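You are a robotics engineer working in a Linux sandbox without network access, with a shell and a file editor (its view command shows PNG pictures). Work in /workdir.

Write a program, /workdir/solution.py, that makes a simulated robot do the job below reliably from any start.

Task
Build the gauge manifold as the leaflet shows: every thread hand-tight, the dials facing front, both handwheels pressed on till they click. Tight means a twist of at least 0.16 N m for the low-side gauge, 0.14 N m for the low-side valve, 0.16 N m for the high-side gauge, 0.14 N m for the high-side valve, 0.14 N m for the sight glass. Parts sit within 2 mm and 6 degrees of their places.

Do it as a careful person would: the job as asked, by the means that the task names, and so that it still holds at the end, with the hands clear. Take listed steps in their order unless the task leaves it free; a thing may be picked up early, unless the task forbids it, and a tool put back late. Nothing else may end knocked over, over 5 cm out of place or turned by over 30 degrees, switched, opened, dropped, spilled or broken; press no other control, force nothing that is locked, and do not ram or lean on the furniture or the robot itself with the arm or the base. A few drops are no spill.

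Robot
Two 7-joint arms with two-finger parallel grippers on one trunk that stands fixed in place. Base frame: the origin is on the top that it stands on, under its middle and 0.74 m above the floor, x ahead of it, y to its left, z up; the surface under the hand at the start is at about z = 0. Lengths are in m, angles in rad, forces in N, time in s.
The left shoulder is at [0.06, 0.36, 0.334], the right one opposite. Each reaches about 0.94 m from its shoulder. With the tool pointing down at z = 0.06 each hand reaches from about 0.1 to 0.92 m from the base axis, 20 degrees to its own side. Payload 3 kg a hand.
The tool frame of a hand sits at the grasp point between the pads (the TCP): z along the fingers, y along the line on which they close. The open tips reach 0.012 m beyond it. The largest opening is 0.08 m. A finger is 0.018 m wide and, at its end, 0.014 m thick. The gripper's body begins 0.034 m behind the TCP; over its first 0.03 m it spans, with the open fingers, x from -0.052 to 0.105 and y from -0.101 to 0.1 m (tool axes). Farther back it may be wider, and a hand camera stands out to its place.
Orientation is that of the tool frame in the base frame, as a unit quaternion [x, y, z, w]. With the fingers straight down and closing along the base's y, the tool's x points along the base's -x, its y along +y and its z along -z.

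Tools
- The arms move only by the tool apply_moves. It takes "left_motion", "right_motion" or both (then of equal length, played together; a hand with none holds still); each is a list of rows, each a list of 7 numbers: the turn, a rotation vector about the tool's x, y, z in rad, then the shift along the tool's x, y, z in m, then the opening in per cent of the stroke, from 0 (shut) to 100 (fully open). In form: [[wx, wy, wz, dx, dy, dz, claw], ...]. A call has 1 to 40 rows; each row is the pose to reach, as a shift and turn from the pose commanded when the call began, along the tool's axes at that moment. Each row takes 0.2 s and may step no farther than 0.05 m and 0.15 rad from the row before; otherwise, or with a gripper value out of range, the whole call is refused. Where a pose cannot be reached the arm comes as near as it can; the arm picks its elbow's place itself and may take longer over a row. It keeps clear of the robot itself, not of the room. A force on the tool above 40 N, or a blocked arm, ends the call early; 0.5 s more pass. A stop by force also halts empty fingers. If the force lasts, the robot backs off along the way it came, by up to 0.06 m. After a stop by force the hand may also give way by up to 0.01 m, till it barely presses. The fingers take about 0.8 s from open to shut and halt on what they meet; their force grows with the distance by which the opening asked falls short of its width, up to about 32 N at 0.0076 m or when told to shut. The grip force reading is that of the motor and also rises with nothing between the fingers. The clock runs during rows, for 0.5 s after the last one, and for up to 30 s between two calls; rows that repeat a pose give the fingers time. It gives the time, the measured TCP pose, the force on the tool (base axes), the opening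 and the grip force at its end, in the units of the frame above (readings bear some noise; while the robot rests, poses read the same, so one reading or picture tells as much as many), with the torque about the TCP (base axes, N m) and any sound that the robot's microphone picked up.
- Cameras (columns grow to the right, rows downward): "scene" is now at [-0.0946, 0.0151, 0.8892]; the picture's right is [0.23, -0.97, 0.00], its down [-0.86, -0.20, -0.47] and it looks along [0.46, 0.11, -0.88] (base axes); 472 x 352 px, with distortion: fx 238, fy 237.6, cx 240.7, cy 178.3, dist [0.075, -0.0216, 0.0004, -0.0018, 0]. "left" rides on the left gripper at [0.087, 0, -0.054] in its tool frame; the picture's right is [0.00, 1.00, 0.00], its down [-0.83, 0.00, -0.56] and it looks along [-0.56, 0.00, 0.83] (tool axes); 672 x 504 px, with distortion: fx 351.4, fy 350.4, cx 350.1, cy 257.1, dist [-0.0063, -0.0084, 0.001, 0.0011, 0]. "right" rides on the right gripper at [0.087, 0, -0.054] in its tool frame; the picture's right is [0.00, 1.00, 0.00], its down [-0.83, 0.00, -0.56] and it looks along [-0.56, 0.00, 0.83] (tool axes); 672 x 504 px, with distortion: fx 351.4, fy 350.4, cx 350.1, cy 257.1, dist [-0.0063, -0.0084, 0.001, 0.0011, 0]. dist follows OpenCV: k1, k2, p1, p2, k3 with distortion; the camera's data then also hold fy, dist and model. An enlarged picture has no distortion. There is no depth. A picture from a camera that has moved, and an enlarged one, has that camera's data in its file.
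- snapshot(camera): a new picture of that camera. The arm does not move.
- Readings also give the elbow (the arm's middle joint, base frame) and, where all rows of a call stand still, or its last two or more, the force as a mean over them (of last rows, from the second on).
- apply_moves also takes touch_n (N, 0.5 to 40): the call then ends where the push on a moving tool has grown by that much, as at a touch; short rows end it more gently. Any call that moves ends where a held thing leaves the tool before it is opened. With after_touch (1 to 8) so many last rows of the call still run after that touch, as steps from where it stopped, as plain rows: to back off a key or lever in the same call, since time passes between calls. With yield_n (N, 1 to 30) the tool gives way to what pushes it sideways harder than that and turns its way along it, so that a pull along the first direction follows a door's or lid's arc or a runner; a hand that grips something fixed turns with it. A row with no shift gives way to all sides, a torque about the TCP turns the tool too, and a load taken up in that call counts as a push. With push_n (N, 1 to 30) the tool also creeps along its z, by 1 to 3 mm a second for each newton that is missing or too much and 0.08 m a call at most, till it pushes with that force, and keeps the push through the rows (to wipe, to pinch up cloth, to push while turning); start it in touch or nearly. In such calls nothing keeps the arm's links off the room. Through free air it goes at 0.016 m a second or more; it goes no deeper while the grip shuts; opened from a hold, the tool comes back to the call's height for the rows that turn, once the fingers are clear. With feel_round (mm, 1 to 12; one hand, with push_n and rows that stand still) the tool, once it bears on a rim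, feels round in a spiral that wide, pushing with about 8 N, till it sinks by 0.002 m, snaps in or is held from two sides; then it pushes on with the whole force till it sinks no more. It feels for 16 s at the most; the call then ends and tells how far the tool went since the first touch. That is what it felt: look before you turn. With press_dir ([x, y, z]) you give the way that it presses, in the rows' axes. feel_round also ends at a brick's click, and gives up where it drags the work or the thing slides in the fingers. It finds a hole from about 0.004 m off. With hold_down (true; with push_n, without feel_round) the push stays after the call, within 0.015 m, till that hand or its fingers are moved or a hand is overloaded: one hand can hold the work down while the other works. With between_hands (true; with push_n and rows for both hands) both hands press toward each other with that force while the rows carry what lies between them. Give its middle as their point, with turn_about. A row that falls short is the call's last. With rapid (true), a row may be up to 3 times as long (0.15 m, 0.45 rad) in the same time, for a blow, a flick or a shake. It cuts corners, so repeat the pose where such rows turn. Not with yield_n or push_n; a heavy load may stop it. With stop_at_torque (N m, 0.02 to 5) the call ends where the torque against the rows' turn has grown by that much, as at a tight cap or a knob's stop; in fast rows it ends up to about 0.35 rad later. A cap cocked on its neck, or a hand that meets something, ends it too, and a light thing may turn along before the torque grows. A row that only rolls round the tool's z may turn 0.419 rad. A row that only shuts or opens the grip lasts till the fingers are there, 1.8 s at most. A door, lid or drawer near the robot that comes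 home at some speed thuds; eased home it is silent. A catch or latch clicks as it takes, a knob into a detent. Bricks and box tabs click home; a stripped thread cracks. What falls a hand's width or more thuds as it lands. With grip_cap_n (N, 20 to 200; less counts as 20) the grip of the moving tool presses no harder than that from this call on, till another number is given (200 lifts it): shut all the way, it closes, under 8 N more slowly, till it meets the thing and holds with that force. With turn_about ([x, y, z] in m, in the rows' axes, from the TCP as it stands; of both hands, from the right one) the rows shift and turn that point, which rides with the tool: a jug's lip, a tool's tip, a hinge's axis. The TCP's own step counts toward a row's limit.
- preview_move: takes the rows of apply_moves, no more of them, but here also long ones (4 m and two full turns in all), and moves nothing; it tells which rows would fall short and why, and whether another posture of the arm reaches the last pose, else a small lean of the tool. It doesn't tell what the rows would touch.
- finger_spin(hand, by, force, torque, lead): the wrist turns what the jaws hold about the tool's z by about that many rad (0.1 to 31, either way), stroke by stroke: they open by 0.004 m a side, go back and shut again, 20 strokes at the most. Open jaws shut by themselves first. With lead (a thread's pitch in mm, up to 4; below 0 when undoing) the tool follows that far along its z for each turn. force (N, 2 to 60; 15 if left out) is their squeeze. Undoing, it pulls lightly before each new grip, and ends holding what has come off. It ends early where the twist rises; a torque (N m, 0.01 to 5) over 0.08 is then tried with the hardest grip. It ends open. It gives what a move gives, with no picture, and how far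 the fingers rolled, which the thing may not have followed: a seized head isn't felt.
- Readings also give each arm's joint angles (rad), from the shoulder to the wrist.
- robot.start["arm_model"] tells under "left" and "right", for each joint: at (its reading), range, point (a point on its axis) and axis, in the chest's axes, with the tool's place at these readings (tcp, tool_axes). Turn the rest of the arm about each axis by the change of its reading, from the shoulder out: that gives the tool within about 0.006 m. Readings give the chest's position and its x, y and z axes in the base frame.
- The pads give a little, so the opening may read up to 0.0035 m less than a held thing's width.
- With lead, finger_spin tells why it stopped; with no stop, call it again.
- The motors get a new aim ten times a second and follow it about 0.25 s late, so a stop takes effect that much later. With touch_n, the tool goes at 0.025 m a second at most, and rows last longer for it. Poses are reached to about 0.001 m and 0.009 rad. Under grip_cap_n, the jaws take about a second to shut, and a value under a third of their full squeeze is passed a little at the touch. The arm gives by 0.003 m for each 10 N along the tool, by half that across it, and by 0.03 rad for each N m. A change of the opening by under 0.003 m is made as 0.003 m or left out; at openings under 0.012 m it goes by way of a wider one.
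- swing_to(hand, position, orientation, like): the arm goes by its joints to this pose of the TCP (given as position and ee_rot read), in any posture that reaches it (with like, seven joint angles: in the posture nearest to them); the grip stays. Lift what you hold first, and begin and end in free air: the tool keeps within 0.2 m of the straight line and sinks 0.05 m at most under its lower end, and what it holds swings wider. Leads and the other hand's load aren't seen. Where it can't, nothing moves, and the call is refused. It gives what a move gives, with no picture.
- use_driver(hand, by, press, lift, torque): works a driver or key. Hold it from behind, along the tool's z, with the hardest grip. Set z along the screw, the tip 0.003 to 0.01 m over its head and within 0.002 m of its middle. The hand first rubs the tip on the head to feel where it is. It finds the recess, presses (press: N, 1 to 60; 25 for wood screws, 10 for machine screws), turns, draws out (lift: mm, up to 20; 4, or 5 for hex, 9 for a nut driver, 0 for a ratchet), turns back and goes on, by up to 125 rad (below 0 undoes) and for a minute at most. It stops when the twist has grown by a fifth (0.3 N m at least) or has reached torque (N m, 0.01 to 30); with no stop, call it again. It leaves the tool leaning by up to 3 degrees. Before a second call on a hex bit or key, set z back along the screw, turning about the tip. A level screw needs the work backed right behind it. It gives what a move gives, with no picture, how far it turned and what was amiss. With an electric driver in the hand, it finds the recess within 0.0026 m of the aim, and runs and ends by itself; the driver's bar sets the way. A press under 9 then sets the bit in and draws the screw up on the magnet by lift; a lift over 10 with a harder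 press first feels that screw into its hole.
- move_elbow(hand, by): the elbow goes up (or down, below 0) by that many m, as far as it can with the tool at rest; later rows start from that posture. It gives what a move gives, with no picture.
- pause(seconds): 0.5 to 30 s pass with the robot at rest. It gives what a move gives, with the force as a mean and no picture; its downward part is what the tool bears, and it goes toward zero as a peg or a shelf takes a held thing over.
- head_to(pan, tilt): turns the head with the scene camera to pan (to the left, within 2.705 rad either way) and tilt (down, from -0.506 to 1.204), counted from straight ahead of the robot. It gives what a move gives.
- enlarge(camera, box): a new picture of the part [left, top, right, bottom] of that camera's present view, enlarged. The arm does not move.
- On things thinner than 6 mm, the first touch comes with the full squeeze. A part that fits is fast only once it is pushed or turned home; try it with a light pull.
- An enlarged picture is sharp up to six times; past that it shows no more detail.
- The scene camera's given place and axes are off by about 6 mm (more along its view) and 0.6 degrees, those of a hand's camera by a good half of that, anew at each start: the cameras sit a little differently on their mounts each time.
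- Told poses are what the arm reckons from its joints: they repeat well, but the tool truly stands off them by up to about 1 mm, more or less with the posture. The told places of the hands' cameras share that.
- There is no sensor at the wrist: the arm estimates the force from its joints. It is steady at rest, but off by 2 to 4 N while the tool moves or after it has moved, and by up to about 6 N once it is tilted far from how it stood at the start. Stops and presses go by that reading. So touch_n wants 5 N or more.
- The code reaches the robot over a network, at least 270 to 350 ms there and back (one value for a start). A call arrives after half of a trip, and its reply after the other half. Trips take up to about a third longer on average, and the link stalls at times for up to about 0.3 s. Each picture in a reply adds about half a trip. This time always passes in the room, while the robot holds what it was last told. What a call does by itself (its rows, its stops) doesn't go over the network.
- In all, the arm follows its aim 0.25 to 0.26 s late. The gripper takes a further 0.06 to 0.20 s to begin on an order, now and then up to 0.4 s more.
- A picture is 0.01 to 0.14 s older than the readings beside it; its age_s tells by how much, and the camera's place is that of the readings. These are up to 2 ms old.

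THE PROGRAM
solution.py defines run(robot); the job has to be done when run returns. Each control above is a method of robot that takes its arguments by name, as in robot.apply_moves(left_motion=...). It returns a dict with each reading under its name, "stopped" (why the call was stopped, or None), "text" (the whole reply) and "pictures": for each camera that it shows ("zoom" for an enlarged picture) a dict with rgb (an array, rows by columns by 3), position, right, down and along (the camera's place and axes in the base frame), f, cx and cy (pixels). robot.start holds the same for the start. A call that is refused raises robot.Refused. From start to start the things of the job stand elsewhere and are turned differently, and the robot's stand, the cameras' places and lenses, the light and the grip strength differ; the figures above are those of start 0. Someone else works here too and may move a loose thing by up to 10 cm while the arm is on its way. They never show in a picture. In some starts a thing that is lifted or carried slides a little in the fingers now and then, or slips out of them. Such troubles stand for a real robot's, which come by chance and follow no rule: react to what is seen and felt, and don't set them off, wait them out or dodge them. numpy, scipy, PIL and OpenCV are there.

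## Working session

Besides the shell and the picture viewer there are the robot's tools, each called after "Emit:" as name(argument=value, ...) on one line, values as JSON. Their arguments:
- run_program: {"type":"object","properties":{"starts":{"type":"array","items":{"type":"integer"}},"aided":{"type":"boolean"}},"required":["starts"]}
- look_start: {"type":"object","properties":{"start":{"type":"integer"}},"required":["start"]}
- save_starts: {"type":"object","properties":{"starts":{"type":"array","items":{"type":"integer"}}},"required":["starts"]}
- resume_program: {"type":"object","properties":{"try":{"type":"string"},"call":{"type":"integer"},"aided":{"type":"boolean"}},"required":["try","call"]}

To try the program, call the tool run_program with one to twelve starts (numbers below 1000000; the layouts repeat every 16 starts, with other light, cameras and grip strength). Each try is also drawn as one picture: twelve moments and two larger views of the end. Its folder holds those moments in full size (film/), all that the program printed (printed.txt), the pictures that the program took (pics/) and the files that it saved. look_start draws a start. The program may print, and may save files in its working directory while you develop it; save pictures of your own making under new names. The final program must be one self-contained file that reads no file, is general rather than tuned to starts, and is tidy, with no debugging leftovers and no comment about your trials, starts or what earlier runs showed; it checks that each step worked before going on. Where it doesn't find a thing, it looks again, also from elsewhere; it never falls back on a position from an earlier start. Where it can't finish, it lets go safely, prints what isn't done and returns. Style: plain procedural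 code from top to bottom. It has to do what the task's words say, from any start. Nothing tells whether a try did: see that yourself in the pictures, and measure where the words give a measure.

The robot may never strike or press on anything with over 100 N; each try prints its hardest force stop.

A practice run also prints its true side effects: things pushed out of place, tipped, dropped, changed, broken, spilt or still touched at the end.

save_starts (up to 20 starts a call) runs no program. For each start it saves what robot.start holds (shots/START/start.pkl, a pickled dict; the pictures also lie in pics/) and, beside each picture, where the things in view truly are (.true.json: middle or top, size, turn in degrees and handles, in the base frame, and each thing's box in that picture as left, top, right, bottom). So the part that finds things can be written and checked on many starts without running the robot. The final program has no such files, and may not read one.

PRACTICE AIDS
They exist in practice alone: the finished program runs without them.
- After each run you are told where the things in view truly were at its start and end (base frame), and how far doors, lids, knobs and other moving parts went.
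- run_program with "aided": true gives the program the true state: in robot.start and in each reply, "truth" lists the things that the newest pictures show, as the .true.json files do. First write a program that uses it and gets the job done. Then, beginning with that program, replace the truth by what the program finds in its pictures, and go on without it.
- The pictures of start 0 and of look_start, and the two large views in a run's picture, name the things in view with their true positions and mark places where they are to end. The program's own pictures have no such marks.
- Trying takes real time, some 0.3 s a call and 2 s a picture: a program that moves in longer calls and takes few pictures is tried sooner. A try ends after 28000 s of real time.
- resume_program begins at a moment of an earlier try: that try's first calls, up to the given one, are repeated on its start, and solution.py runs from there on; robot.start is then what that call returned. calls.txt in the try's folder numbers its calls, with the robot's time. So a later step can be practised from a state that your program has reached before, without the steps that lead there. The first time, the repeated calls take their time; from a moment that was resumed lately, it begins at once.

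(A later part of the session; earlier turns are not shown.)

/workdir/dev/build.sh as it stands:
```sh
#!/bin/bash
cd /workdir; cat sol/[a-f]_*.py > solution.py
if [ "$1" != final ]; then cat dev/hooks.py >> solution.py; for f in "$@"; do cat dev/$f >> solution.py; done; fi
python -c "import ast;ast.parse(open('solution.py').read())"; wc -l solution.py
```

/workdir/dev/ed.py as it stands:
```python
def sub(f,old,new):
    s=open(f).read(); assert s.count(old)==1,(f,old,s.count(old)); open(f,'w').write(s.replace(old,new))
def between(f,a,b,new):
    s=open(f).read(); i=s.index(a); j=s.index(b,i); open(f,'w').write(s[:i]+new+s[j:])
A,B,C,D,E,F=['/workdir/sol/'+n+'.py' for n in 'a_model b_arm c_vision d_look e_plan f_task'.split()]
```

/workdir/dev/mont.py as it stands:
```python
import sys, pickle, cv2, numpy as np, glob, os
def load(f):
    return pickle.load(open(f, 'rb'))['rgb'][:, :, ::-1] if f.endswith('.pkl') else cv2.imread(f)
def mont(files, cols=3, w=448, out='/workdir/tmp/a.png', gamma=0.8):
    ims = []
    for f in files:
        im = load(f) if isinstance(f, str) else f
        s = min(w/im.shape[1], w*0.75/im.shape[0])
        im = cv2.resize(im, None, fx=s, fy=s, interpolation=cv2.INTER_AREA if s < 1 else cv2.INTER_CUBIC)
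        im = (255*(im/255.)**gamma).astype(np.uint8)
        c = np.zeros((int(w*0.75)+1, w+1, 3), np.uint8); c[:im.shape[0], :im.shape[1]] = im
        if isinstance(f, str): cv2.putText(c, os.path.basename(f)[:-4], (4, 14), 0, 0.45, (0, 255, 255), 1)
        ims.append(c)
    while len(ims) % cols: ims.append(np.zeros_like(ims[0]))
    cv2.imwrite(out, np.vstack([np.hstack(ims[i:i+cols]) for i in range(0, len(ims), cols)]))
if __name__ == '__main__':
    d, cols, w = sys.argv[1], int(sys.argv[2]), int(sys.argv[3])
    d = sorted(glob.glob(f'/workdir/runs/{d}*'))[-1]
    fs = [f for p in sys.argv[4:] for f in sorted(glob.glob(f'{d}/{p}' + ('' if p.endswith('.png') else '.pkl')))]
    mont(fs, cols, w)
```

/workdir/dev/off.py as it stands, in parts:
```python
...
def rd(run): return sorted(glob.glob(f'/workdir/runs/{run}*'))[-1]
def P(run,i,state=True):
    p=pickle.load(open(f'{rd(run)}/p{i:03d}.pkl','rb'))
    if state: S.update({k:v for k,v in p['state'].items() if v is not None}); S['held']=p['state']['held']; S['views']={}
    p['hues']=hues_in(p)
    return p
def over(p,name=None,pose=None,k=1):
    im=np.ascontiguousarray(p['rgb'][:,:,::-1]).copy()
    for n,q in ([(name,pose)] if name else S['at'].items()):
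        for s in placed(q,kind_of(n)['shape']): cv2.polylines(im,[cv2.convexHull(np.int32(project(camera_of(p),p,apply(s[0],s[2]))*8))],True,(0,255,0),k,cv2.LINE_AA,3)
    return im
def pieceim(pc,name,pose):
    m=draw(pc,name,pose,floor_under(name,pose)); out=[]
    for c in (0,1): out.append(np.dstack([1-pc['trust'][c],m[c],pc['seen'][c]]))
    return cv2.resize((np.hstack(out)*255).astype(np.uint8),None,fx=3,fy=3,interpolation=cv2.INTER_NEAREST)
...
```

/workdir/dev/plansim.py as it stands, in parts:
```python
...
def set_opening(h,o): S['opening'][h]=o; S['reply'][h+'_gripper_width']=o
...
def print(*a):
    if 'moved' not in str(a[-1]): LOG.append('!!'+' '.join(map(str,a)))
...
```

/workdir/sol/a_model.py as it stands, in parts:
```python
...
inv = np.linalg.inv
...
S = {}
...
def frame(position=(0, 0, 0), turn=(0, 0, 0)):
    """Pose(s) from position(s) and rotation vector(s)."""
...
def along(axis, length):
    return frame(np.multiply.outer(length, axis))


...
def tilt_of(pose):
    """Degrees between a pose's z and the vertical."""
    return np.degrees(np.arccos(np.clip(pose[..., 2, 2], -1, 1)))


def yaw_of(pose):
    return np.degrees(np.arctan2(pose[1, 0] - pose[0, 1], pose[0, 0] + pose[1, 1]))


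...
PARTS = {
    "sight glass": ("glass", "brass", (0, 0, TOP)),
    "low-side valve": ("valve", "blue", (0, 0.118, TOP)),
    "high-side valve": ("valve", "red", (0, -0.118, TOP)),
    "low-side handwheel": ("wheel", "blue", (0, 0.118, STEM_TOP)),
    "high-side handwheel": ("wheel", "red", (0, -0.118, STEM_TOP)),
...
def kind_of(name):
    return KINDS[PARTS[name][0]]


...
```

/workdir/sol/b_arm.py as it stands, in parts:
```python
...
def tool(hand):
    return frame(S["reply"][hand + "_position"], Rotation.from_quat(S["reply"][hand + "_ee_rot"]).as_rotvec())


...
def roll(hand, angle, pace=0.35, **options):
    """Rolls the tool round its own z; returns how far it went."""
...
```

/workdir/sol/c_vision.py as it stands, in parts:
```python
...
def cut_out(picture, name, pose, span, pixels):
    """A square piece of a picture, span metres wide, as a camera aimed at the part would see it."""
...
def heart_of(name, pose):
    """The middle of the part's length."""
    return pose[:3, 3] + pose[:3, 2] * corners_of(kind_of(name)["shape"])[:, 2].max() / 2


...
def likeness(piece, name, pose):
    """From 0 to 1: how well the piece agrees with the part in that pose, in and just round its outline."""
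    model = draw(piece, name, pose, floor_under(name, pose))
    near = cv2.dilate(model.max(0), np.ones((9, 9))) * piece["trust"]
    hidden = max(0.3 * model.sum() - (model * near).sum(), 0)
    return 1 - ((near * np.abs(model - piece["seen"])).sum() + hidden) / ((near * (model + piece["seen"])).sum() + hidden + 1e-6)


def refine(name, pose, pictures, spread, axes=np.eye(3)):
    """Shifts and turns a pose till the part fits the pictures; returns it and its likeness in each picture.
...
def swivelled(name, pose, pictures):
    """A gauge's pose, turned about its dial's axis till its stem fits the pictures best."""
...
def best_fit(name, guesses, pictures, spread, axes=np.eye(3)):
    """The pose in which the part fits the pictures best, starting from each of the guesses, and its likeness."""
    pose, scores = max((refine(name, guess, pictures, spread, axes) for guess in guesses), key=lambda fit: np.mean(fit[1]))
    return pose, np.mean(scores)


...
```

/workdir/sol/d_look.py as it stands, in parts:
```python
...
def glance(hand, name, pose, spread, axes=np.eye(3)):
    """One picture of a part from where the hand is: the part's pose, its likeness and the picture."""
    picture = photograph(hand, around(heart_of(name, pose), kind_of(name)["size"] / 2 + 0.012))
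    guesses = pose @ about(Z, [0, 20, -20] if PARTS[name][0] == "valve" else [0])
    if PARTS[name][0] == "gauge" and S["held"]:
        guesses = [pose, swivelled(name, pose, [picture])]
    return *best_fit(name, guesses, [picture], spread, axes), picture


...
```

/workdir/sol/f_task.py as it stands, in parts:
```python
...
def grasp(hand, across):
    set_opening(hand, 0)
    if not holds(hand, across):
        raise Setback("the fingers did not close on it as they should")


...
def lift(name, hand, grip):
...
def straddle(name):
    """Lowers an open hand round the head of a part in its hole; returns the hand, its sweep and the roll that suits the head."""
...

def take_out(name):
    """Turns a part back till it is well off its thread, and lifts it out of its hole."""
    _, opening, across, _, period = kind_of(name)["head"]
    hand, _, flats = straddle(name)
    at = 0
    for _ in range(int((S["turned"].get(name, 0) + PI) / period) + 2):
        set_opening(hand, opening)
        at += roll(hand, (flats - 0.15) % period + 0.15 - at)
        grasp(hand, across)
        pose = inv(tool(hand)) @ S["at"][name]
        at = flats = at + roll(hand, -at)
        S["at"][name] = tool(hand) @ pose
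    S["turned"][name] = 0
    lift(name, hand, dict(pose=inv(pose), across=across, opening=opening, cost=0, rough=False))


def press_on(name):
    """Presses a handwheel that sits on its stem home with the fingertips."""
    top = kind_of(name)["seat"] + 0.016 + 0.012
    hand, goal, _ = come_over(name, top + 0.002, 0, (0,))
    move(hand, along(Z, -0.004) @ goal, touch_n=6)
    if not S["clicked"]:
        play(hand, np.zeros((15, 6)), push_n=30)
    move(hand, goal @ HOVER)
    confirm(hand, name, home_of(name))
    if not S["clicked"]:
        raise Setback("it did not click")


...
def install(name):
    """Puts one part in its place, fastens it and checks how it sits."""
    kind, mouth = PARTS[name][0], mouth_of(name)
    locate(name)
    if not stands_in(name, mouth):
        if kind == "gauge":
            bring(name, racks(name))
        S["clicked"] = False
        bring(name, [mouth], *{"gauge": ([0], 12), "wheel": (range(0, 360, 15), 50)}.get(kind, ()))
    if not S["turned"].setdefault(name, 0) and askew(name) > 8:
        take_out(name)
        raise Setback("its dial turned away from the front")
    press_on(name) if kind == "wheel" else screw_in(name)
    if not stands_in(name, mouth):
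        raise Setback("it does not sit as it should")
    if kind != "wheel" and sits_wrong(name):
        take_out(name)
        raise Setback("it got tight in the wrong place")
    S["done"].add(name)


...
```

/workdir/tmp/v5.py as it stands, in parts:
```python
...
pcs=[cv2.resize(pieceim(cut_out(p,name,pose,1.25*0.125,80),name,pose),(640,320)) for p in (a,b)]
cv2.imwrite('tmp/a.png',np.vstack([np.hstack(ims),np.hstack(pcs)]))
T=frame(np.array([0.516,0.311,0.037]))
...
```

```bash
cd /workdir && cat > tmp/e.py <<'E'
exec(open('/workdir/dev/ed.py').read())
between(F,'    if not S["turned"].setdefault(name, 0) and askew','    press_on(name) if','    S["turned"].setdefault(name, 0)\n')
sub(F,'"gauge": ([0], 12)','"gauge": ([1], 12)')
between(F,'def take_out(','def press_on','''def take_out(name):
    """Turns a tight part back till it is off its thread, and lifts it out of its hole."""
    _, opening, across, _, period = kind_of(name)["head"]
    hand, _, flats = straddle(name)
    at = 0
    for _ in range(30):
        set_opening(hand, opening)
        at += roll(hand, (flats - 0.15) % period + 0.15 - at)
        grasp(hand, across)
        hold, gone = inv(tool(hand)) @ S["at"][name], roll(hand, -at, stop_at_torque=0.6)
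        at = flats = at + gone
        S["at"][name] = tool(hand) @ hold
        S["turned"][name] += gone
        if S["turned"][name] < (0.3 if S["reply"]["stopped"] else -2):
            break
    S["turned"][name] = 0
    lift(name, hand, dict(pose=inv(hold), across=across, opening=opening, cost=0, rough=False))


''')
sub(C,'''    """The pose in which the part fits the pictures best, starting from each of the guesses, and its likeness."""
    pose, scores = max((refine(name, guess, pictures, spread, axes) for guess in guesses), key=lambda fit: np.mean(fit[1]))
    return pose, np.mean(scores)
''','''    """The pose in which the part fits the pictures best, and its likeness; the first guess wins a near tie."""
    poses, scores = zip(*(refine(name, guess, pictures, spread, axes) for guess in guesses))
    best = np.argmax(np.mean(scores, 1) + 0.012 * (np.arange(len(poses)) == 0))
    return poses[best], np.mean(scores[best])
''')
sub(D,'''    if PARTS[name][0] == "gauge" and S["held"]:
        guesses = [pose, swivelled(name, pose, [picture])]
''','''    if S["held"]:
        guesses = [along(Z, -slide) @ guess for slide in (0, 0.007, 0.014, 0.021) for guess in guesses]
        if PARTS[name][0] == "gauge":
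            guesses += [swivelled(name, guess, [picture]) for guess in guesses]
''')
E
python tmp/e.py; cat > tmp/v7.py <<'E'
exec(open('/workdir/dev/off.py').read())
import re,os
def err(name,pose,t): return f"ERR {((heart_of(name,pose)-t['centre'])*1000).round(1)} tilt {tilt_of(pose):.0f}/{t['tilt']} yaw {yaw_of(pose):.0f}/{t['yaw']}"
for run in sys.argv[1:]:
    d=rd(run); f=d+'/log.txt'
    if not os.path.exists(f): f=d+'/printed.txt'
    for l in open(f):
        m=re.search(r'glance (.*) p(\d+) ([\d.]+) .*tilt (\d+) (ERR \[.*?\])',l)
        if not m: continue
        name,i=m[1],int(m[2]); p=P(run,i); h=S['held']
        if not h or os.environ.get('K','') not in name: continue
        if os.environ.get('I') and i not in eval(os.environ['I']): continue
        photograph=lambda *a,**k:p; T=p['tools'][h['hand']]; tw=0.06 if h['grip']['across']>0.05 else 0.01
        t=time.time(); pose,sc,_=glance(h['hand'],name,T@h['pose'],[0.0015,0.0003,0.002,tw,0.08,tw],T[:3,:3])
        print(run[-2:],i,name,f'{sc:.2f}',err(name,pose,p['truth'][name]),'| was',m[3],m[5],m[4],f'{time.time()-t:.1f}s',flush=True)
E
(python tmp/v7.py 028_start9 027_start5 027_start10 > tmp/o1.txt & (I="range(0,88)" python tmp/v7.py 027_start8;  I="range(79,84)" python tmp/v7.py 027_start11) > tmp/o2.txt; wait); cat tmp/o1.txt tmp/o2.txt | sed 's/-side//;s/handw/w/'
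```

```text
t9 13 low gauge 0.98 ERR [-0.1  0.8 -0.9] tilt 0/1 yaw 165/75.0 | was 0.98 ERR [-0.1  0.8 -0.9] 0 0.4s
t9 14 low gauge 0.98 ERR [ 0.8  0.5 -0.4] tilt 0/0 yaw 165/74.0 | was 0.98 ERR [ 0.8  0.5 -0.4] 0 0.4s
t9 17 low gauge 0.98 ERR [ 0.5  0.9 -0.3] tilt 1/0 yaw -7/-97.0 | was 0.98 ERR [ 0.5  0.9 -0.3] 1 0.4s
t9 18 low gauge 0.98 ERR [-0.1  0.4 -0.9] tilt 1/0 yaw -7/-97.0 | was 0.99 ERR [ 0.1  1.8 -1. ] 5 0.4s
t9 21 low gauge 0.96 ERR [-0.3 -0.5 -1.5] tilt 1/0 yaw 150/58.0 | was 0.82 ERR [-0.4 -1.  12.4] 19 0.4s
t9 22 low gauge 0.96 ERR [-4.6 -6.4 -4.4] tilt 6/22 yaw 151/60.0 | was 0.90 ERR [-4.3 -5.9  6.7] 8 0.4s
t9 23 low gauge 0.97 ERR [-0.3 -0.8 -5.5] tilt 22/22 yaw 151/60.0 | was 0.92 ERR [-3.2 -6.3  4.3] 9 0.4s
t9 24 low gauge 0.97 ERR [-0.4  0.6 -1.9] tilt 30/31 yaw 150/59.0 | was 0.95 ERR [-0.   1.1  3.1] 31 0.4s
t9 25 low gauge 0.97 ERR [-0.4  0.6 -3.1] tilt 31/31 yaw 150/59.0 | was 0.96 ERR [-0.1  1.1  2.2] 31 0.4s
t9 26 low gauge 0.96 ERR [0.8 0.3 0.3] tilt 1/2 yaw 150/59.0 | was 0.96 ERR [0.8 0.3 0.3] 1 0.5s
t9 30 low gauge 0.98 ERR [ 0.2 -0.2 -1. ] tilt 0/0 yaw 0/-90.0 | was 0.98 ERR [ 0.2 -0.2 -1. ] 0 0.4s
t9 31 low gauge 0.99 ERR [-0.2  0.3 -1.6] tilt 0/0 yaw -0/-90.0 | was 0.99 ERR [-0.2  0.3 -1.6] 0 0.4s
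t9 39 high gauge 0.98 ERR [0.3 0.9 0.2] tilt 1/0 yaw 20/-70.0 | was 0.98 ERR [0.3 0.9 0.2] 1 0.4s
t9 40 high gauge 0.98 ERR [-0.3  0.6 -0.6] tilt 0/0 yaw 20/-70.0 | was 0.98 ERR [-0.3  0.6 -0.6] 0 0.4s
t9 51 high gauge 0.97 ERR [-0.4  0.2 -0.9] tilt 0/0 yaw -15/-106.0 | was 0.97 ERR [-0.4  0.2 -0.9] 0 0.4s
t9 52 high gauge 0.98 ERR [-0.1 -0.7 -0.7] tilt 0/0 yaw -15/-106.0 | was 0.98 ERR [-0.1 -0.7 -0.7] 0 0.4s
t9 56 high gauge 0.98 ERR [ 0.3 -1.  -0.3] tilt 1/1 yaw 0/-90.0 | was 0.89 ERR [ 0.3 -3.   8.2] 16 0.4s
t9 57 high gauge 0.97 ERR [-0.3 -6.4 -1.8] tilt 3/19 yaw -0/-90.0 | was 0.94 ERR [-0.3 -5.3  2.4] 6 0.4s
t9 58 high gauge 0.98 ERR [ 0.3 -0.8 -2.6] tilt 18/19 yaw 0/-90.0 | was 0.96 ERR [0.3 0.7 1.1] 17 0.4s
t9 59 high gauge 0.97 ERR [0.3 1.3 0.2] tilt 0/0 yaw 0/-90.0 | was 0.97 ERR [ 0.3 -0.2  0.4] 5 0.4s
t5 13 sight glass 0.92 ERR [ 0.2 -1.7 -1.5] tilt 1/1 yaw -120/32.0 | was 0.92 ERR [ 0.2 -1.7 -1.5] 1 0.2s
t5 14 sight glass 0.94 ERR [ 0.1 -0.6 -0.8] tilt 0/0 yaw -120/33.0 | was 0.94 ERR [ 0.1 -0.6 -0.8] 0 0.2s
t5 24 low valve 0.94 ERR [ 0.5 -0.2 -0.1] tilt 89/90 yaw -60/142.0 | was 0.94 ERR [ 0.5 -0.2 -0.1] 89 0.5s
t5 28 low valve 0.90 ERR [0.6 0.  0.5] tilt 0/2 yaw -180/0.0 | was 0.90 ERR [0.7 0.  0.5] 0 0.5s
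t5 29 low valve 0.90 ERR [0.4 0.1 0.3] tilt 1/0 yaw -160/1.0 | was 0.90 ERR [0.4 0.1 0.3] 1 0.5s
10 13 sight glass 0.96 ERR [-1.2  1.6 -3.2] tilt 9/1 yaw -30/-153.0 | was 0.93 ERR [0.  0.1 0. ] 2 0.2s
10 14 sight glass 0.97 ERR [0.2 0.3 0.6] tilt 1/0 yaw -30/-153.0 | was 0.97 ERR [0.2 0.3 0.6] 1 0.2s
10 20 low valve 0.71 ERR [1.8 0.7 0.7] tilt 89/90 yaw 0/2.0 | was 0.72 ERR [1.4 0.8 1.1] 88 0.6s
10 24 low valve 0.91 ERR [0.5 0.7 1.5] tilt 1/2 yaw 135/-46.0 | was 0.91 ERR [0.5 0.6 1.5] 2 0.5s
10 25 low valve 0.91 ERR [-0.5  1.1  1.6] tilt 1/0 yaw 115/-45.0 | was 0.91 ERR [-0.5  1.1  1.6] 1 0.5s
10 31 high valve 0.88 ERR [ 0.2  0.8 -0.4] tilt 95/92 yaw 61/61.0 | was 0.88 ERR [ 0.2  0.8 -0.4] 95 0.5s
10 35 high valve 0.91 ERR [-1.4 -1.1  0.1] tilt 4/1 yaw -135/44.0 | was 0.92 ERR [-1.2 -0.7  0. ] 4 0.6s
10 36 high valve 0.94 ERR [-1.1 -0.6  0.9] tilt 0/4 yaw -115/44.0 | was 0.94 ERR [-1.1 -0.6  0.9] 0 0.5s
10 42 low wheel 0.93 ERR [ 0.4 -0.6  1.2] tilt 0/2 yaw -75/-167.0 | was 0.93 ERR [ 0.4 -0.6  1.2] 0 0.1s
10 43 low wheel 0.92 ERR [ 0.3 -1.9  1. ] tilt 1/1 yaw -75/-167.0 | was 0.92 ERR [ 0.3 -1.9  1. ] 1 0.1s
10 55 high wheel 0.86 ERR [-2.5  1.3 -4.9] tilt 10/1 yaw -45/151.0 | was 0.83 ERR [ 0.3 -0.2 -2.8] 16 0.1s
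10 56 high wheel 0.92 ERR [-1.7  1.  -6.8] tilt 12/15 yaw -45/151.0 | was 0.86 ERR [ 0.3  0.  -3. ] 2 0.1s
10 62 low gauge 0.97 ERR [-2.2 -1.  -0.5] tilt 2/1 yaw 31/-55.0 | was 0.97 ERR [-2.  -0.9 -0.5] 2 0.5s
10 63 low gauge 0.97 ERR [-2.2 -1.2 -0.8] tilt 1/2 yaw 30/-56.0 | was 0.97 ERR [-2.1 -1.1 -0.8] 1 0.5s
10 66 low gauge 0.97 ERR [ 0.1  0.6 -1.1] tilt 1/0 yaw -0/-90.0 | was 0.97 ERR [ 0.1  0.5 -1.1] 1 0.4s
10 67 low gauge 0.96 ERR [ 0.5  1.1 -0.7] tilt 1/0 yaw -0/-90.0 | was 0.95 ERR [ 0.5  1.  -0.7] 1 0.4s
10 73 high gauge 0.97 ERR [-1.4  0.1 -0.9] tilt 1/1 yaw 30/-60.0 | was 0.85 ERR [-2.1  1.8 15.2] 3 0.4s
10 74 high gauge 0.96 ERR [-0.3  0.4 -0.4] tilt 2/3 yaw 29/-61.0 | was 0.91 ERR [-1.3  2.3  7.2] 0 0.4s
10 75 high gauge 0.96 ERR [-0.9  1.2  0.3] tilt 4/3 yaw 30/-60.0 | was 0.94 ERR [-1.2  2.   5. ] 4 0.4s
10 76 high gauge 0.95 ERR [-1.   2.   2.4] tilt 3/2 yaw 30/-60.0 | was 0.95 ERR [-1.   2.   2.4] 3 0.4s
10 79 high gauge 0.93 ERR [-0.8 -0.1 -1. ] tilt 1/1 yaw 0/-90.0 | was 0.93 ERR [-0.8 -0.3 -0.9] 1 0.4s
10 80 high gauge 0.96 ERR [-0.6  0.3 -0.8] tilt 0/0 yaw -0/-90.0 | was 0.97 ERR [-0.6  0.1 -0.8] 0 0.4s
t8 13 sight glass 0.94 ERR [ 0.9 -1.5 -0.3] tilt 2/4 yaw 90/-50.0 | was 0.94 ERR [ 0.9 -1.5 -0.3] 2 0.2s
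t8 14 sight glass 0.94 ERR [ 0.6 -1.7 -0.5] tilt 2/3 yaw 90/-50.0 | was 0.94 ERR [ 0.6 -1.7 -0.5] 2 0.2s
t8 20 low valve 0.93 ERR [ 0.  -0.1 -1.2] tilt 91/91 yaw -30/-60.0 | was 0.93 ERR [ 0.  -0.1 -1.2] 91 0.5s
t8 24 low valve 0.90 ERR [-0.2  0.2  1.6] tilt 2/0 yaw 120/-60.0 | was 0.90 ERR [-0.2  0.2  1.6] 2 0.6s
t8 25 low valve 0.92 ERR [-0.6  0.7  1.2] tilt 1/0 yaw 140/-60.0 | was 0.92 ERR [-0.6  0.7  1.2] 1 0.5s
t8 34 high valve 0.91 ERR [-0.  -1.   0.7] tilt 92/93 yaw -90/-92.0 | was 0.91 ERR [-0.  -1.   0.7] 92 0.5s
t8 38 high valve 0.93 ERR [ 0.1 -0.4 -0.1] tilt 1/2 yaw 30/-150.0 | was 0.94 ERR [ 0.  -0.5 -0.5] 1 0.5s
t8 39 high valve 0.95 ERR [-0.2 -1.   0.3] tilt 1/0 yaw 30/-151.0 | was 0.95 ERR [-0.2 -1.   0.3] 1 0.5s
t8 45 low wheel 0.94 ERR [-0.5  0.4  0.9] tilt 1/0 yaw -15/-90.0 | was 0.94 ERR [-0.5  0.4  0.9] 1 0.1s
t8 46 low wheel 0.94 ERR [-2.2 -0.3  1.2] tilt 0/1 yaw -15/-90.0 | was 0.94 ERR [-2.2 -0.3  1.2] 0 0.1s
t8 52 high wheel 0.92 ERR [-2.3  1.4 -3.7] tilt 10/1 yaw 135/137.0 | was 0.88 ERR [ 0.2 -0.3  0.3] 7 0.1s
t8 53 high wheel 0.89 ERR [-1.1  0.3 -5.6] tilt 6/5 yaw 135/137.0 | was 0.83 ERR [ 1.1 -1.2 -2.5] 9 0.1s
t8 59 low gauge 0.97 ERR [ 1.1  0.3 19.9] tilt 138/49 yaw 53/-85.0 | was 0.95 ERR [-6.4  6.5 -5.1] 4 0.5s
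t8 60 low gauge 0.93 ERR [ 1.4 -1.4  0.6] tilt 49/48 yaw 44/-90.0 | was 0.91 ERR [-5.9  6.7 -4.7] 1 0.4s
t8 65 low gauge 0.98 ERR [ 0.2  0.2 -0.5] tilt 0/1 yaw 165/75.0 | was 0.98 ERR [ 0.2  0.2 -0.5] 0 0.4s
t8 66 low gauge 0.98 ERR [ 0.3 -0.4 -0.9] tilt 0/1 yaw 165/75.0 | was 0.98 ERR [ 0.3 -0.4 -0.9] 0 0.4s
t8 69 low gauge 0.97 ERR [-1.3  1.2 -0.6] tilt 1/1 yaw 0/-90.0 | was 0.97 ERR [-1.3  1.3 -0.7] 0 0.4s
t8 70 low gauge 0.96 ERR [ 0.3  0.7 -1.2] tilt 0/0 yaw -1/-91.0 | was 0.79 ERR [ 0.3  1.  -1. ] 0 0.4s
t8 84 low gauge 0.59 ERR [ 2.2  0.5 -1.1] tilt 7/8 yaw -165/-74.0 | was 0.57 ERR [ 2.1  2.  -0.4] 1 0.6s
t8 85 low gauge 0.57 ERR [ 1.5  1.8 -1.8] tilt 2/8 yaw -165/-74.0 | was 0.56 ERR [ 1.8  1.9 -1. ] 2 0.6s
t8 86 low gauge 0.62 ERR [ 0.1  2.6 -1.6] tilt 2/8 yaw -135/-45.0 | was 0.62 ERR [ 0.1  2.6 -1.6] 2 0.6s
t8 87 low gauge 0.57 ERR [ 1.7  2.8 -0.5] tilt 2/8 yaw -165/-74.0 | was 0.57 ERR [ 1.7  2.8 -0.5] 1 0.6s
11 80 low gauge 0.81 ERR [ 0.6  2.4 -1.8] tilt 7/7 yaw 60/-30.0 | was 0.77 ERR [-0.7  3.1 -1.9] 1 0.5s
11 81 low gauge 0.83 ERR [ 1.4  2.4 -1.7] tilt 7/8 yaw 60/-30.0 | was 0.79 ERR [ 0.1  3.1 -1.7] 0 0.5s
11 82 low gauge 0.84 ERR [ 0.8  3.  -1.5] tilt 7/8 yaw 60/-30.0 | was 0.80 ERR [-0.5  3.8 -1.4] 0 0.5s
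11 83 low gauge 0.83 ERR [ 0.9  3.2 -2.1] tilt 7/9 yaw 60/-30.0 | was 0.79 ERR [-0.4  4.  -2.1] 2 0.5s
```

```bash
cd /workdir && cat > tmp/v8.py <<'E'
exec(open('/workdir/dev/off.py').read())
rows=[]
for run,i in (('027_start8',84),('027_start11',80),('028_start3',40),('027_start8',52),('027_start10',55)):
    p=P(run,i); h=S['held']; name=h['name']
    photograph=lambda *a,**k:p; T=p['tools'][h['hand']]; tw=0.06 if h['grip']['across']>0.05 else 0.01
    pose,sc=refine(name,T@h['pose'],[p],[0.0015,0.0003,0.002,tw,0.08,tw],T[:3,:3])
    if 'wheel' in name: pose=frame(np.array(p['truth'][name]['centre'])-0.008*Z)
    rows.append(np.hstack([cv2.resize(over(p,name,pose),(400,300)),cv2.resize(pieceim(cut_out(p,name,pose,1.15*kind_of(name)['size'],80),name,pose),(600,300))]))
cv2.imwrite('tmp/a.png',np.vstack(rows))
E
python tmp/v8.py
```

```text
(no output)
```

View /workdir/tmp/a.png

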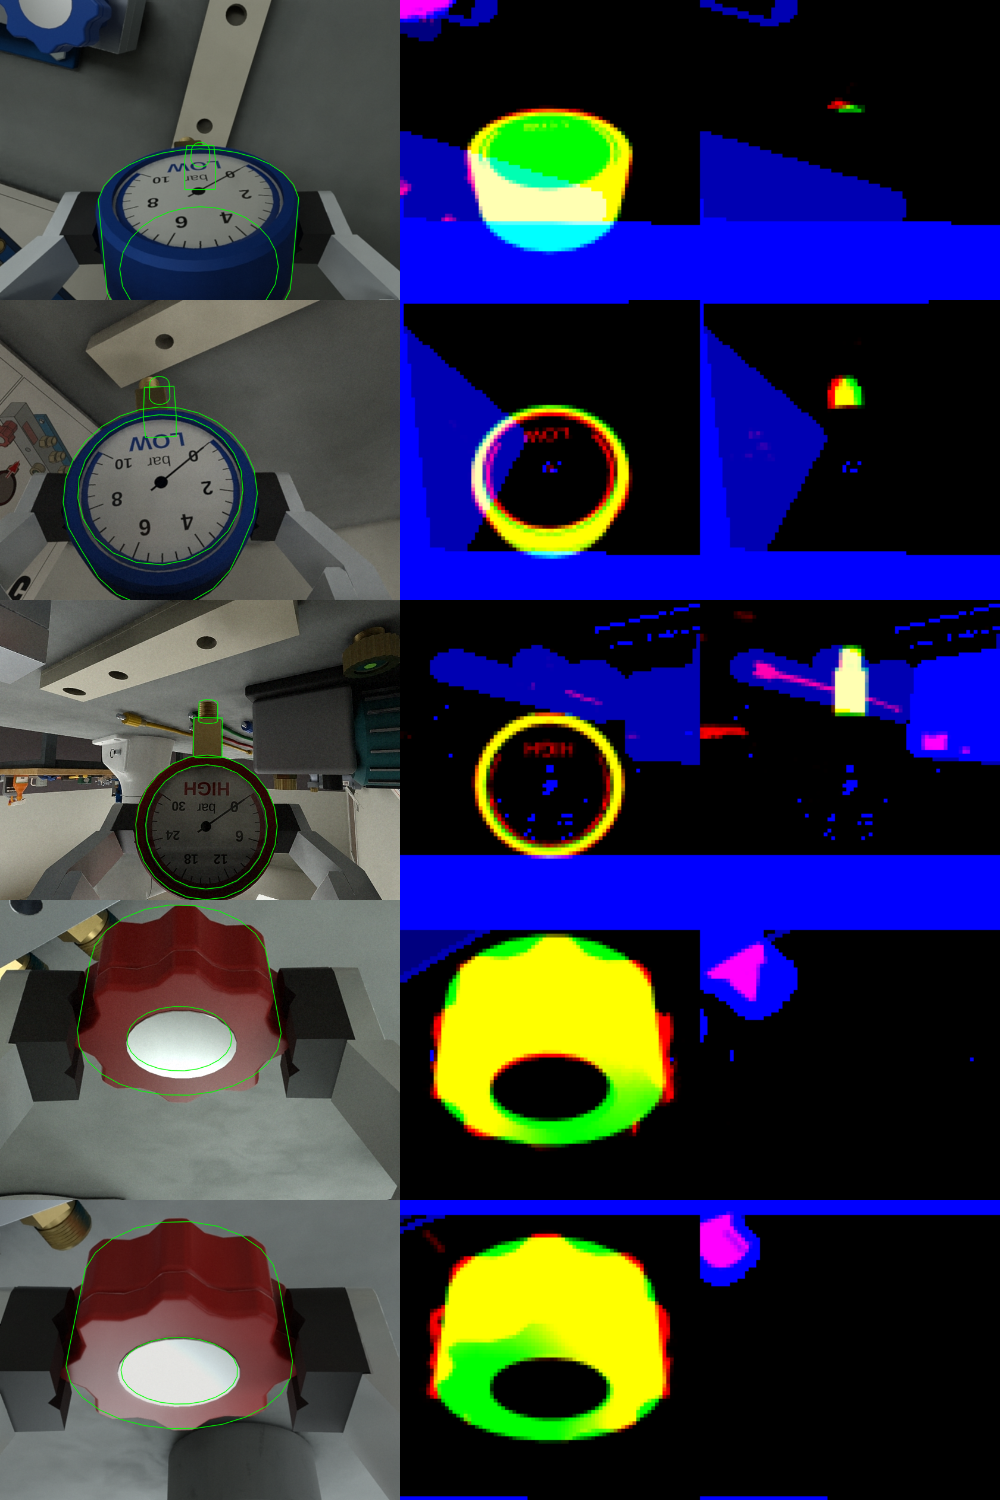

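```bash
cd /workdir && cat > tmp/e.py <<'E'
exec(open('/workdir/dev/ed.py').read())
between(D,'    if S["held"]:\n        guesses = [along','    return *best_fit','''    if PARTS[name][0] == "gauge" and S["held"]:
        guesses = [along(Z, -slide) @ pose for slide in (0, 0.007, 0.014, 0.021)]
        guesses += [swivelled(name, guess, [picture]) for guess in guesses]
''')
E
python tmp/e.py; dev/build.sh
```

```text
1616 solution.py
```

Emit:
run_program(starts=[21,24,27,1,2,4], aided=true)

```text
start 21: the program ran to its end; ended at 1018 s after 478 calls; force stops 0; side effects: none; picture: runs/029_start21/film.png
truly, at the start (base frame, m): sight glass middle [0.174, -0.078, 0.011], turned 156.0 degrees; low-side valve middle [0.304, 0.002, 0.013], turned 161.0 degrees; high-side valve middle [0.144, -0.206, 0.011], turned 145.0 degrees; low-side handwheel middle [0.262, 0.163, 0.008], turned -41.0 degrees; high-side handwheel middle [0.226, 0.058, 0.008], turned 73.0 degrees; low-side gauge middle [0.442, 0.082, 0.013], turned 159.0 degrees; high-side gauge middle [0.453, -0.05, 0.013], turned 142.0 degrees; leaflet middle [0.632, 0.028, 0.133], turned -90.0 degrees; blue coupling middle [0.352, -0.363, 0.008], turned -173.0 degrees; green coupling middle [0.307, -0.278, 0.008], turned -173.0 degrees; red coupling middle [0.262, -0.343, 0.008], turned -173.0 degrees; hose chart middle [0.639, -0.55, 0.133], turned -90.0 degrees; yellow coupling middle [0.217, -0.233, 0.008], turned -173.0 degrees
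truly, at the end (base frame, m): sight glass middle [0.355, 0.07, 0.048], turned -175.0 degrees; high-side valve middle [0.355, -0.048, 0.056], turned 179.0 degrees; low-side handwheel middle [0.355, 0.188, 0.074], turned -29.0 degrees; high-side handwheel middle [0.355, -0.048, 0.074], turned 66.0 degrees; low-side gauge middle [0.355, 0.122, 0.082], turned -88.0 degrees; high-side gauge middle [0.355, 0.018, 0.082], turned -89.0 degrees
The gauge manifold is built.

start 24: the program crashed; ended at 528 s after 250 calls; force stops 0; side effects: none; picture: runs/029_start24/film.png
truly, at the start (base frame, m): sight glass middle [0.366, -0.163, 0.011], turned -138.0 degrees; low-side valve middle [0.34, 0.368, 0.011], turned -178.0 degrees; high-side valve middle [0.416, 0.243, 0.011], turned 13.0 degrees; low-side handwheel middle [0.259, 0.209, 0.008], turned -82.0 degrees; high-side handwheel middle [0.273, 0.037, 0.008], turned 9.0 degrees; low-side gauge middle [0.41, 0.315, 0.052], turned -90.0 degrees; high-side gauge middle [0.43, -0.047, 0.046], turned 94.0 degrees; leaflet middle [0.593, 0.173, 0.133], turned -97.0 degrees; hose chart middle [0.639, -0.5, 0.133], turned -90.0 degrees
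truly, at the end (base frame, m): sight glass middle [0.355, 0.12, 0.048], turned -51.0 degrees; low-side valve middle [0.355, 0.238, 0.056], turned -46.0 degrees; high-side valve middle [0.316, 0.099, 0.028], turned -87.0 degrees; low-side handwheel middle [0.259, 0.209, 0.008], turned -82.0 degrees; high-side handwheel middle [0.273, 0.037, 0.008], turned 9.0 degrees; low-side gauge middle [0.165, 0.12, 0.046], turned 59.0 degrees; high-side gauge middle [0.43, -0.047, 0.046], turned 94.0 degrees; yellow coupling middle [0.217, -0.183, 0.008], turned -173.0 degrees; green coupling middle [0.307, -0.228, 0.008], turned -173.0 degrees; red coupling middle [0.262, -0.293, 0.008], turned -173.0 degrees; blue coupling middle [0.352, -0.313, 0.008], turned -173.0 degrees; leaflet middle [0.593, 0.173, 0.133], turned -97.0 degrees
Traceback (most recent call last):
  File "solution.py", line 1553, in run
    if not persist(install, name):
           ~~~~~~~^^^^^^^^^^^^^^^
  File "solution.py", line 1529, in persist
    step(*names)
    ~~~~^^^^^^^^
  File "solution.py", line 1599, in w
    t = _tm.process_time(); r = fn(*a, **k); m = say(r, *a)
                                ~~^^^^^^^^^
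  File "solution.py", line 1485, in install
    bring(name, [mouth], *{"gauge": ([1], 12), "wheel": (range(0, 360, 15), 50)}.get(kind, ()))
    ~~~~~^^^^^^^^^^^^^^^^^^^^^^^^^^^^^^^^^^^^^^^^^^^^^^^^^^^^^^^^^^^^^^^^^^^^^^^^^^^^^^^^^^^^^^
  File "solution.py", line 1372, in bring
    make_way(name, places)
    ~~~~~~~~^^^^^^^^^^^^^^
  File "solution.py", line 1338, in make_way
    put_down(job)
    ~~~~~~~~^^^^^
  File "solution.py", line 1283, in put_down
    measure_hold()
    ~~~~~~~~~~~~^^
  File "solution.py", line 1244, in measure_hold
    check_hold()
    ~~~~~~~~~~^^
  File "solution.py", line 1237, in check_hold
    if not holds(held["hand"], held["grip"]["across"]):
                 ~~~~^^^^^^^^
TypeError: 'NoneType' object is not subscriptable

start 27: the program ran to its end; ended at 1071 s after 553 calls; force stops 0; side effects: none; picture: runs/029_start27/film.png
truly, at the start (base frame, m): sight glass middle [0.334, 0.068, 0.011], turned 170.0 degrees; low-side valve middle [0.065, 0.127, 0.011], turned -87.0 degrees; high-side valve middle [0.12, 0.059, 0.011], turned 170.0 degrees; low-side handwheel middle [0.156, 0.173, 0.008], turned 159.0 degrees; high-side handwheel middle [0.146, -0.02, 0.008], turned 14.0 degrees; low-side gauge middle [0.295, 0.28, 0.046], turned -54.0 degrees; high-side gauge middle [0.31, -0.075, 0.052], turned -90.0 degrees; leaflet middle [0.5, 0.192, 0.133], turned -91.0 degrees
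truly, at the end (base frame, m): sight glass middle [0.255, 0.12, 0.048], turned -171.0 degrees; high-side valve middle [0.255, 0.002, 0.056], turned 41.0 degrees; low-side handwheel middle [0.255, 0.238, 0.074], turned 165.0 degrees; high-side handwheel middle [0.255, 0.002, 0.074], turned 22.0 degrees; low-side gauge middle [0.255, 0.172, 0.082], turned -89.0 degrees; high-side gauge middle [0.255, 0.068, 0.082], turned -89.0 degrees
The gauge manifold is built.

start 1: the program ran to its end; ended at 1079 s after 515 calls; force stops 0; side effects: none; picture: runs/029_start1/film.png
truly, at the start (base frame, m): sight glass middle [0.481, 0.068, 0.011], turned -56.0 degrees; low-side valve middle [0.384, 0.365, 0.011], turned 171.0 degrees; high-side valve middle [0.114, -0.098, 0.011], turned 180.0 degrees; low-side handwheel middle [0.184, 0.122, 0.008], turned -94.0 degrees; high-side handwheel middle [0.227, -0.027, 0.008], turned 101.0 degrees; low-side gauge middle [0.439, 0.188, 0.013], turned -116.0 degrees; high-side gauge middle [0.41, -0.125, 0.052], turned -90.0 degrees; leaflet middle [0.621, 0.032, 0.133], turned -90.0 degrees; blue coupling middle [0.352, -0.363, 0.008], turned -173.0 degrees; green coupling middle [0.307, -0.278, 0.008], turned -173.0 degrees; hose chart middle [0.639, -0.55, 0.133], turned -90.0 degrees; red coupling middle [0.262, -0.343, 0.008], turned -173.0 degrees; yellow coupling middle [0.217, -0.233, 0.008], turned -173.0 degrees
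truly, at the end (base frame, m): sight glass middle [0.355, 0.07, 0.048], turned -60.0 degrees; low-side valve middle [0.355, 0.188, 0.056], turned 119.0 degrees; high-side valve middle [0.355, -0.048, 0.056], turned 52.0 degrees; low-side handwheel middle [0.355, 0.188, 0.074], turned -117.0 degrees; high-side handwheel middle [0.355, -0.048, 0.074], turned 154.0 degrees; low-side gauge middle [0.355, 0.122, 0.082], turned -89.0 degrees; high-side gauge middle [0.355, 0.018, 0.082], turned -89.0 degrees
The gauge manifold is built.

start 2: the program ran to its end; ended at 926 s after 445 calls; force stops 0; side effects: none; picture: runs/029_start2/film.png
truly, at the start (base frame, m): sight glass middle [0.432, -0.032, 0.011], turned 29.0 degrees; low-side valve middle [0.18, 0.143, 0.011], turned -13.0 degrees; high-side valve middle [0.253, 0.087, 0.011], turned -124.0 degrees; low-side handwheel middle [0.175, 0.057, 0.008], turned 66.0 degrees; high-side handwheel middle [0.261, -0.004, 0.008], turned -40.0 degrees; low-side gauge middle [0.452, 0.194, 0.013], turned 169.0 degrees; high-side gauge middle [0.41, -0.125, 0.052], turned -90.0 degrees; leaflet middle [0.612, 0.015, 0.133], turned -88.0 degrees; blue coupling middle [0.352, -0.362, 0.008], turned -173.0 degrees; green coupling middle [0.307, -0.277, 0.008], turned -173.0 degrees; hose chart middle [0.639, -0.55, 0.133], turned -90.0 degrees; red coupling middle [0.262, -0.342, 0.008], turned -173.0 degrees; yellow coupling middle [0.217, -0.232, 0.008], turned -173.0 degrees
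truly, at the end (base frame, m): sight glass middle [0.355, 0.07, 0.048], turned 92.0 degrees; high-side valve middle [0.355, -0.048, 0.056], turned 5.0 degrees; low-side handwheel middle [0.355, 0.188, 0.074], turned 44.0 degrees; high-side handwheel middle [0.355, -0.048, 0.074], turned 44.0 degrees; low-side gauge middle [0.355, 0.122, 0.082], turned -89.0 degrees; high-side gauge middle [0.355, 0.018, 0.082], turned -89.0 degrees
The gauge manifold is built.

start 4: the program ran to its end; ended at 1169 s after 602 calls; force stops 0; side effects: none; picture: runs/029_start4/film.png
truly, at the start (base frame, m): sight glass middle [0.243, -0.004, 0.011], turned 21.0 degrees; low-side valve middle [0.164, 0.191, 0.011], turned 127.0 degrees; high-side valve middle [0.452, -0.002, 0.011], turned 118.0 degrees; low-side handwheel middle [0.201, 0.106, 0.008], turned -106.0 degrees; high-side handwheel middle [0.221, -0.127, 0.008], turned -77.0 degrees; low-side gauge middle [0.41, 0.165, 0.052], turned -90.0 degrees; high-side gauge middle [0.399, -0.172, 0.046], turned -81.0 degrees; leaflet middle [0.613, -0.076, 0.133], turned -89.0 degrees; hose chart middle [0.639, -0.65, 0.133], turned -90.0 degrees; blue coupling middle [0.352, -0.462, 0.008], turned -173.0 degrees; green coupling middle [0.307, -0.377, 0.008], turned -173.0 degrees
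truly, at the end (base frame, m): sight glass middle [0.355, -0.03, 0.048], turned -161.0 degrees; high-side valve middle [0.355, -0.148, 0.056], turned 166.0 degrees; low-side handwheel middle [0.355, 0.088, 0.074], turned -115.0 degrees; high-side handwheel middle [0.355, -0.148, 0.074], turned 63.0 degrees; low-side gauge middle [0.355, 0.022, 0.082], turned -89.0 degrees; high-side gauge middle [0.355, -0.082, 0.082], turned -89.0 degrees
The gauge manifold is built.
```

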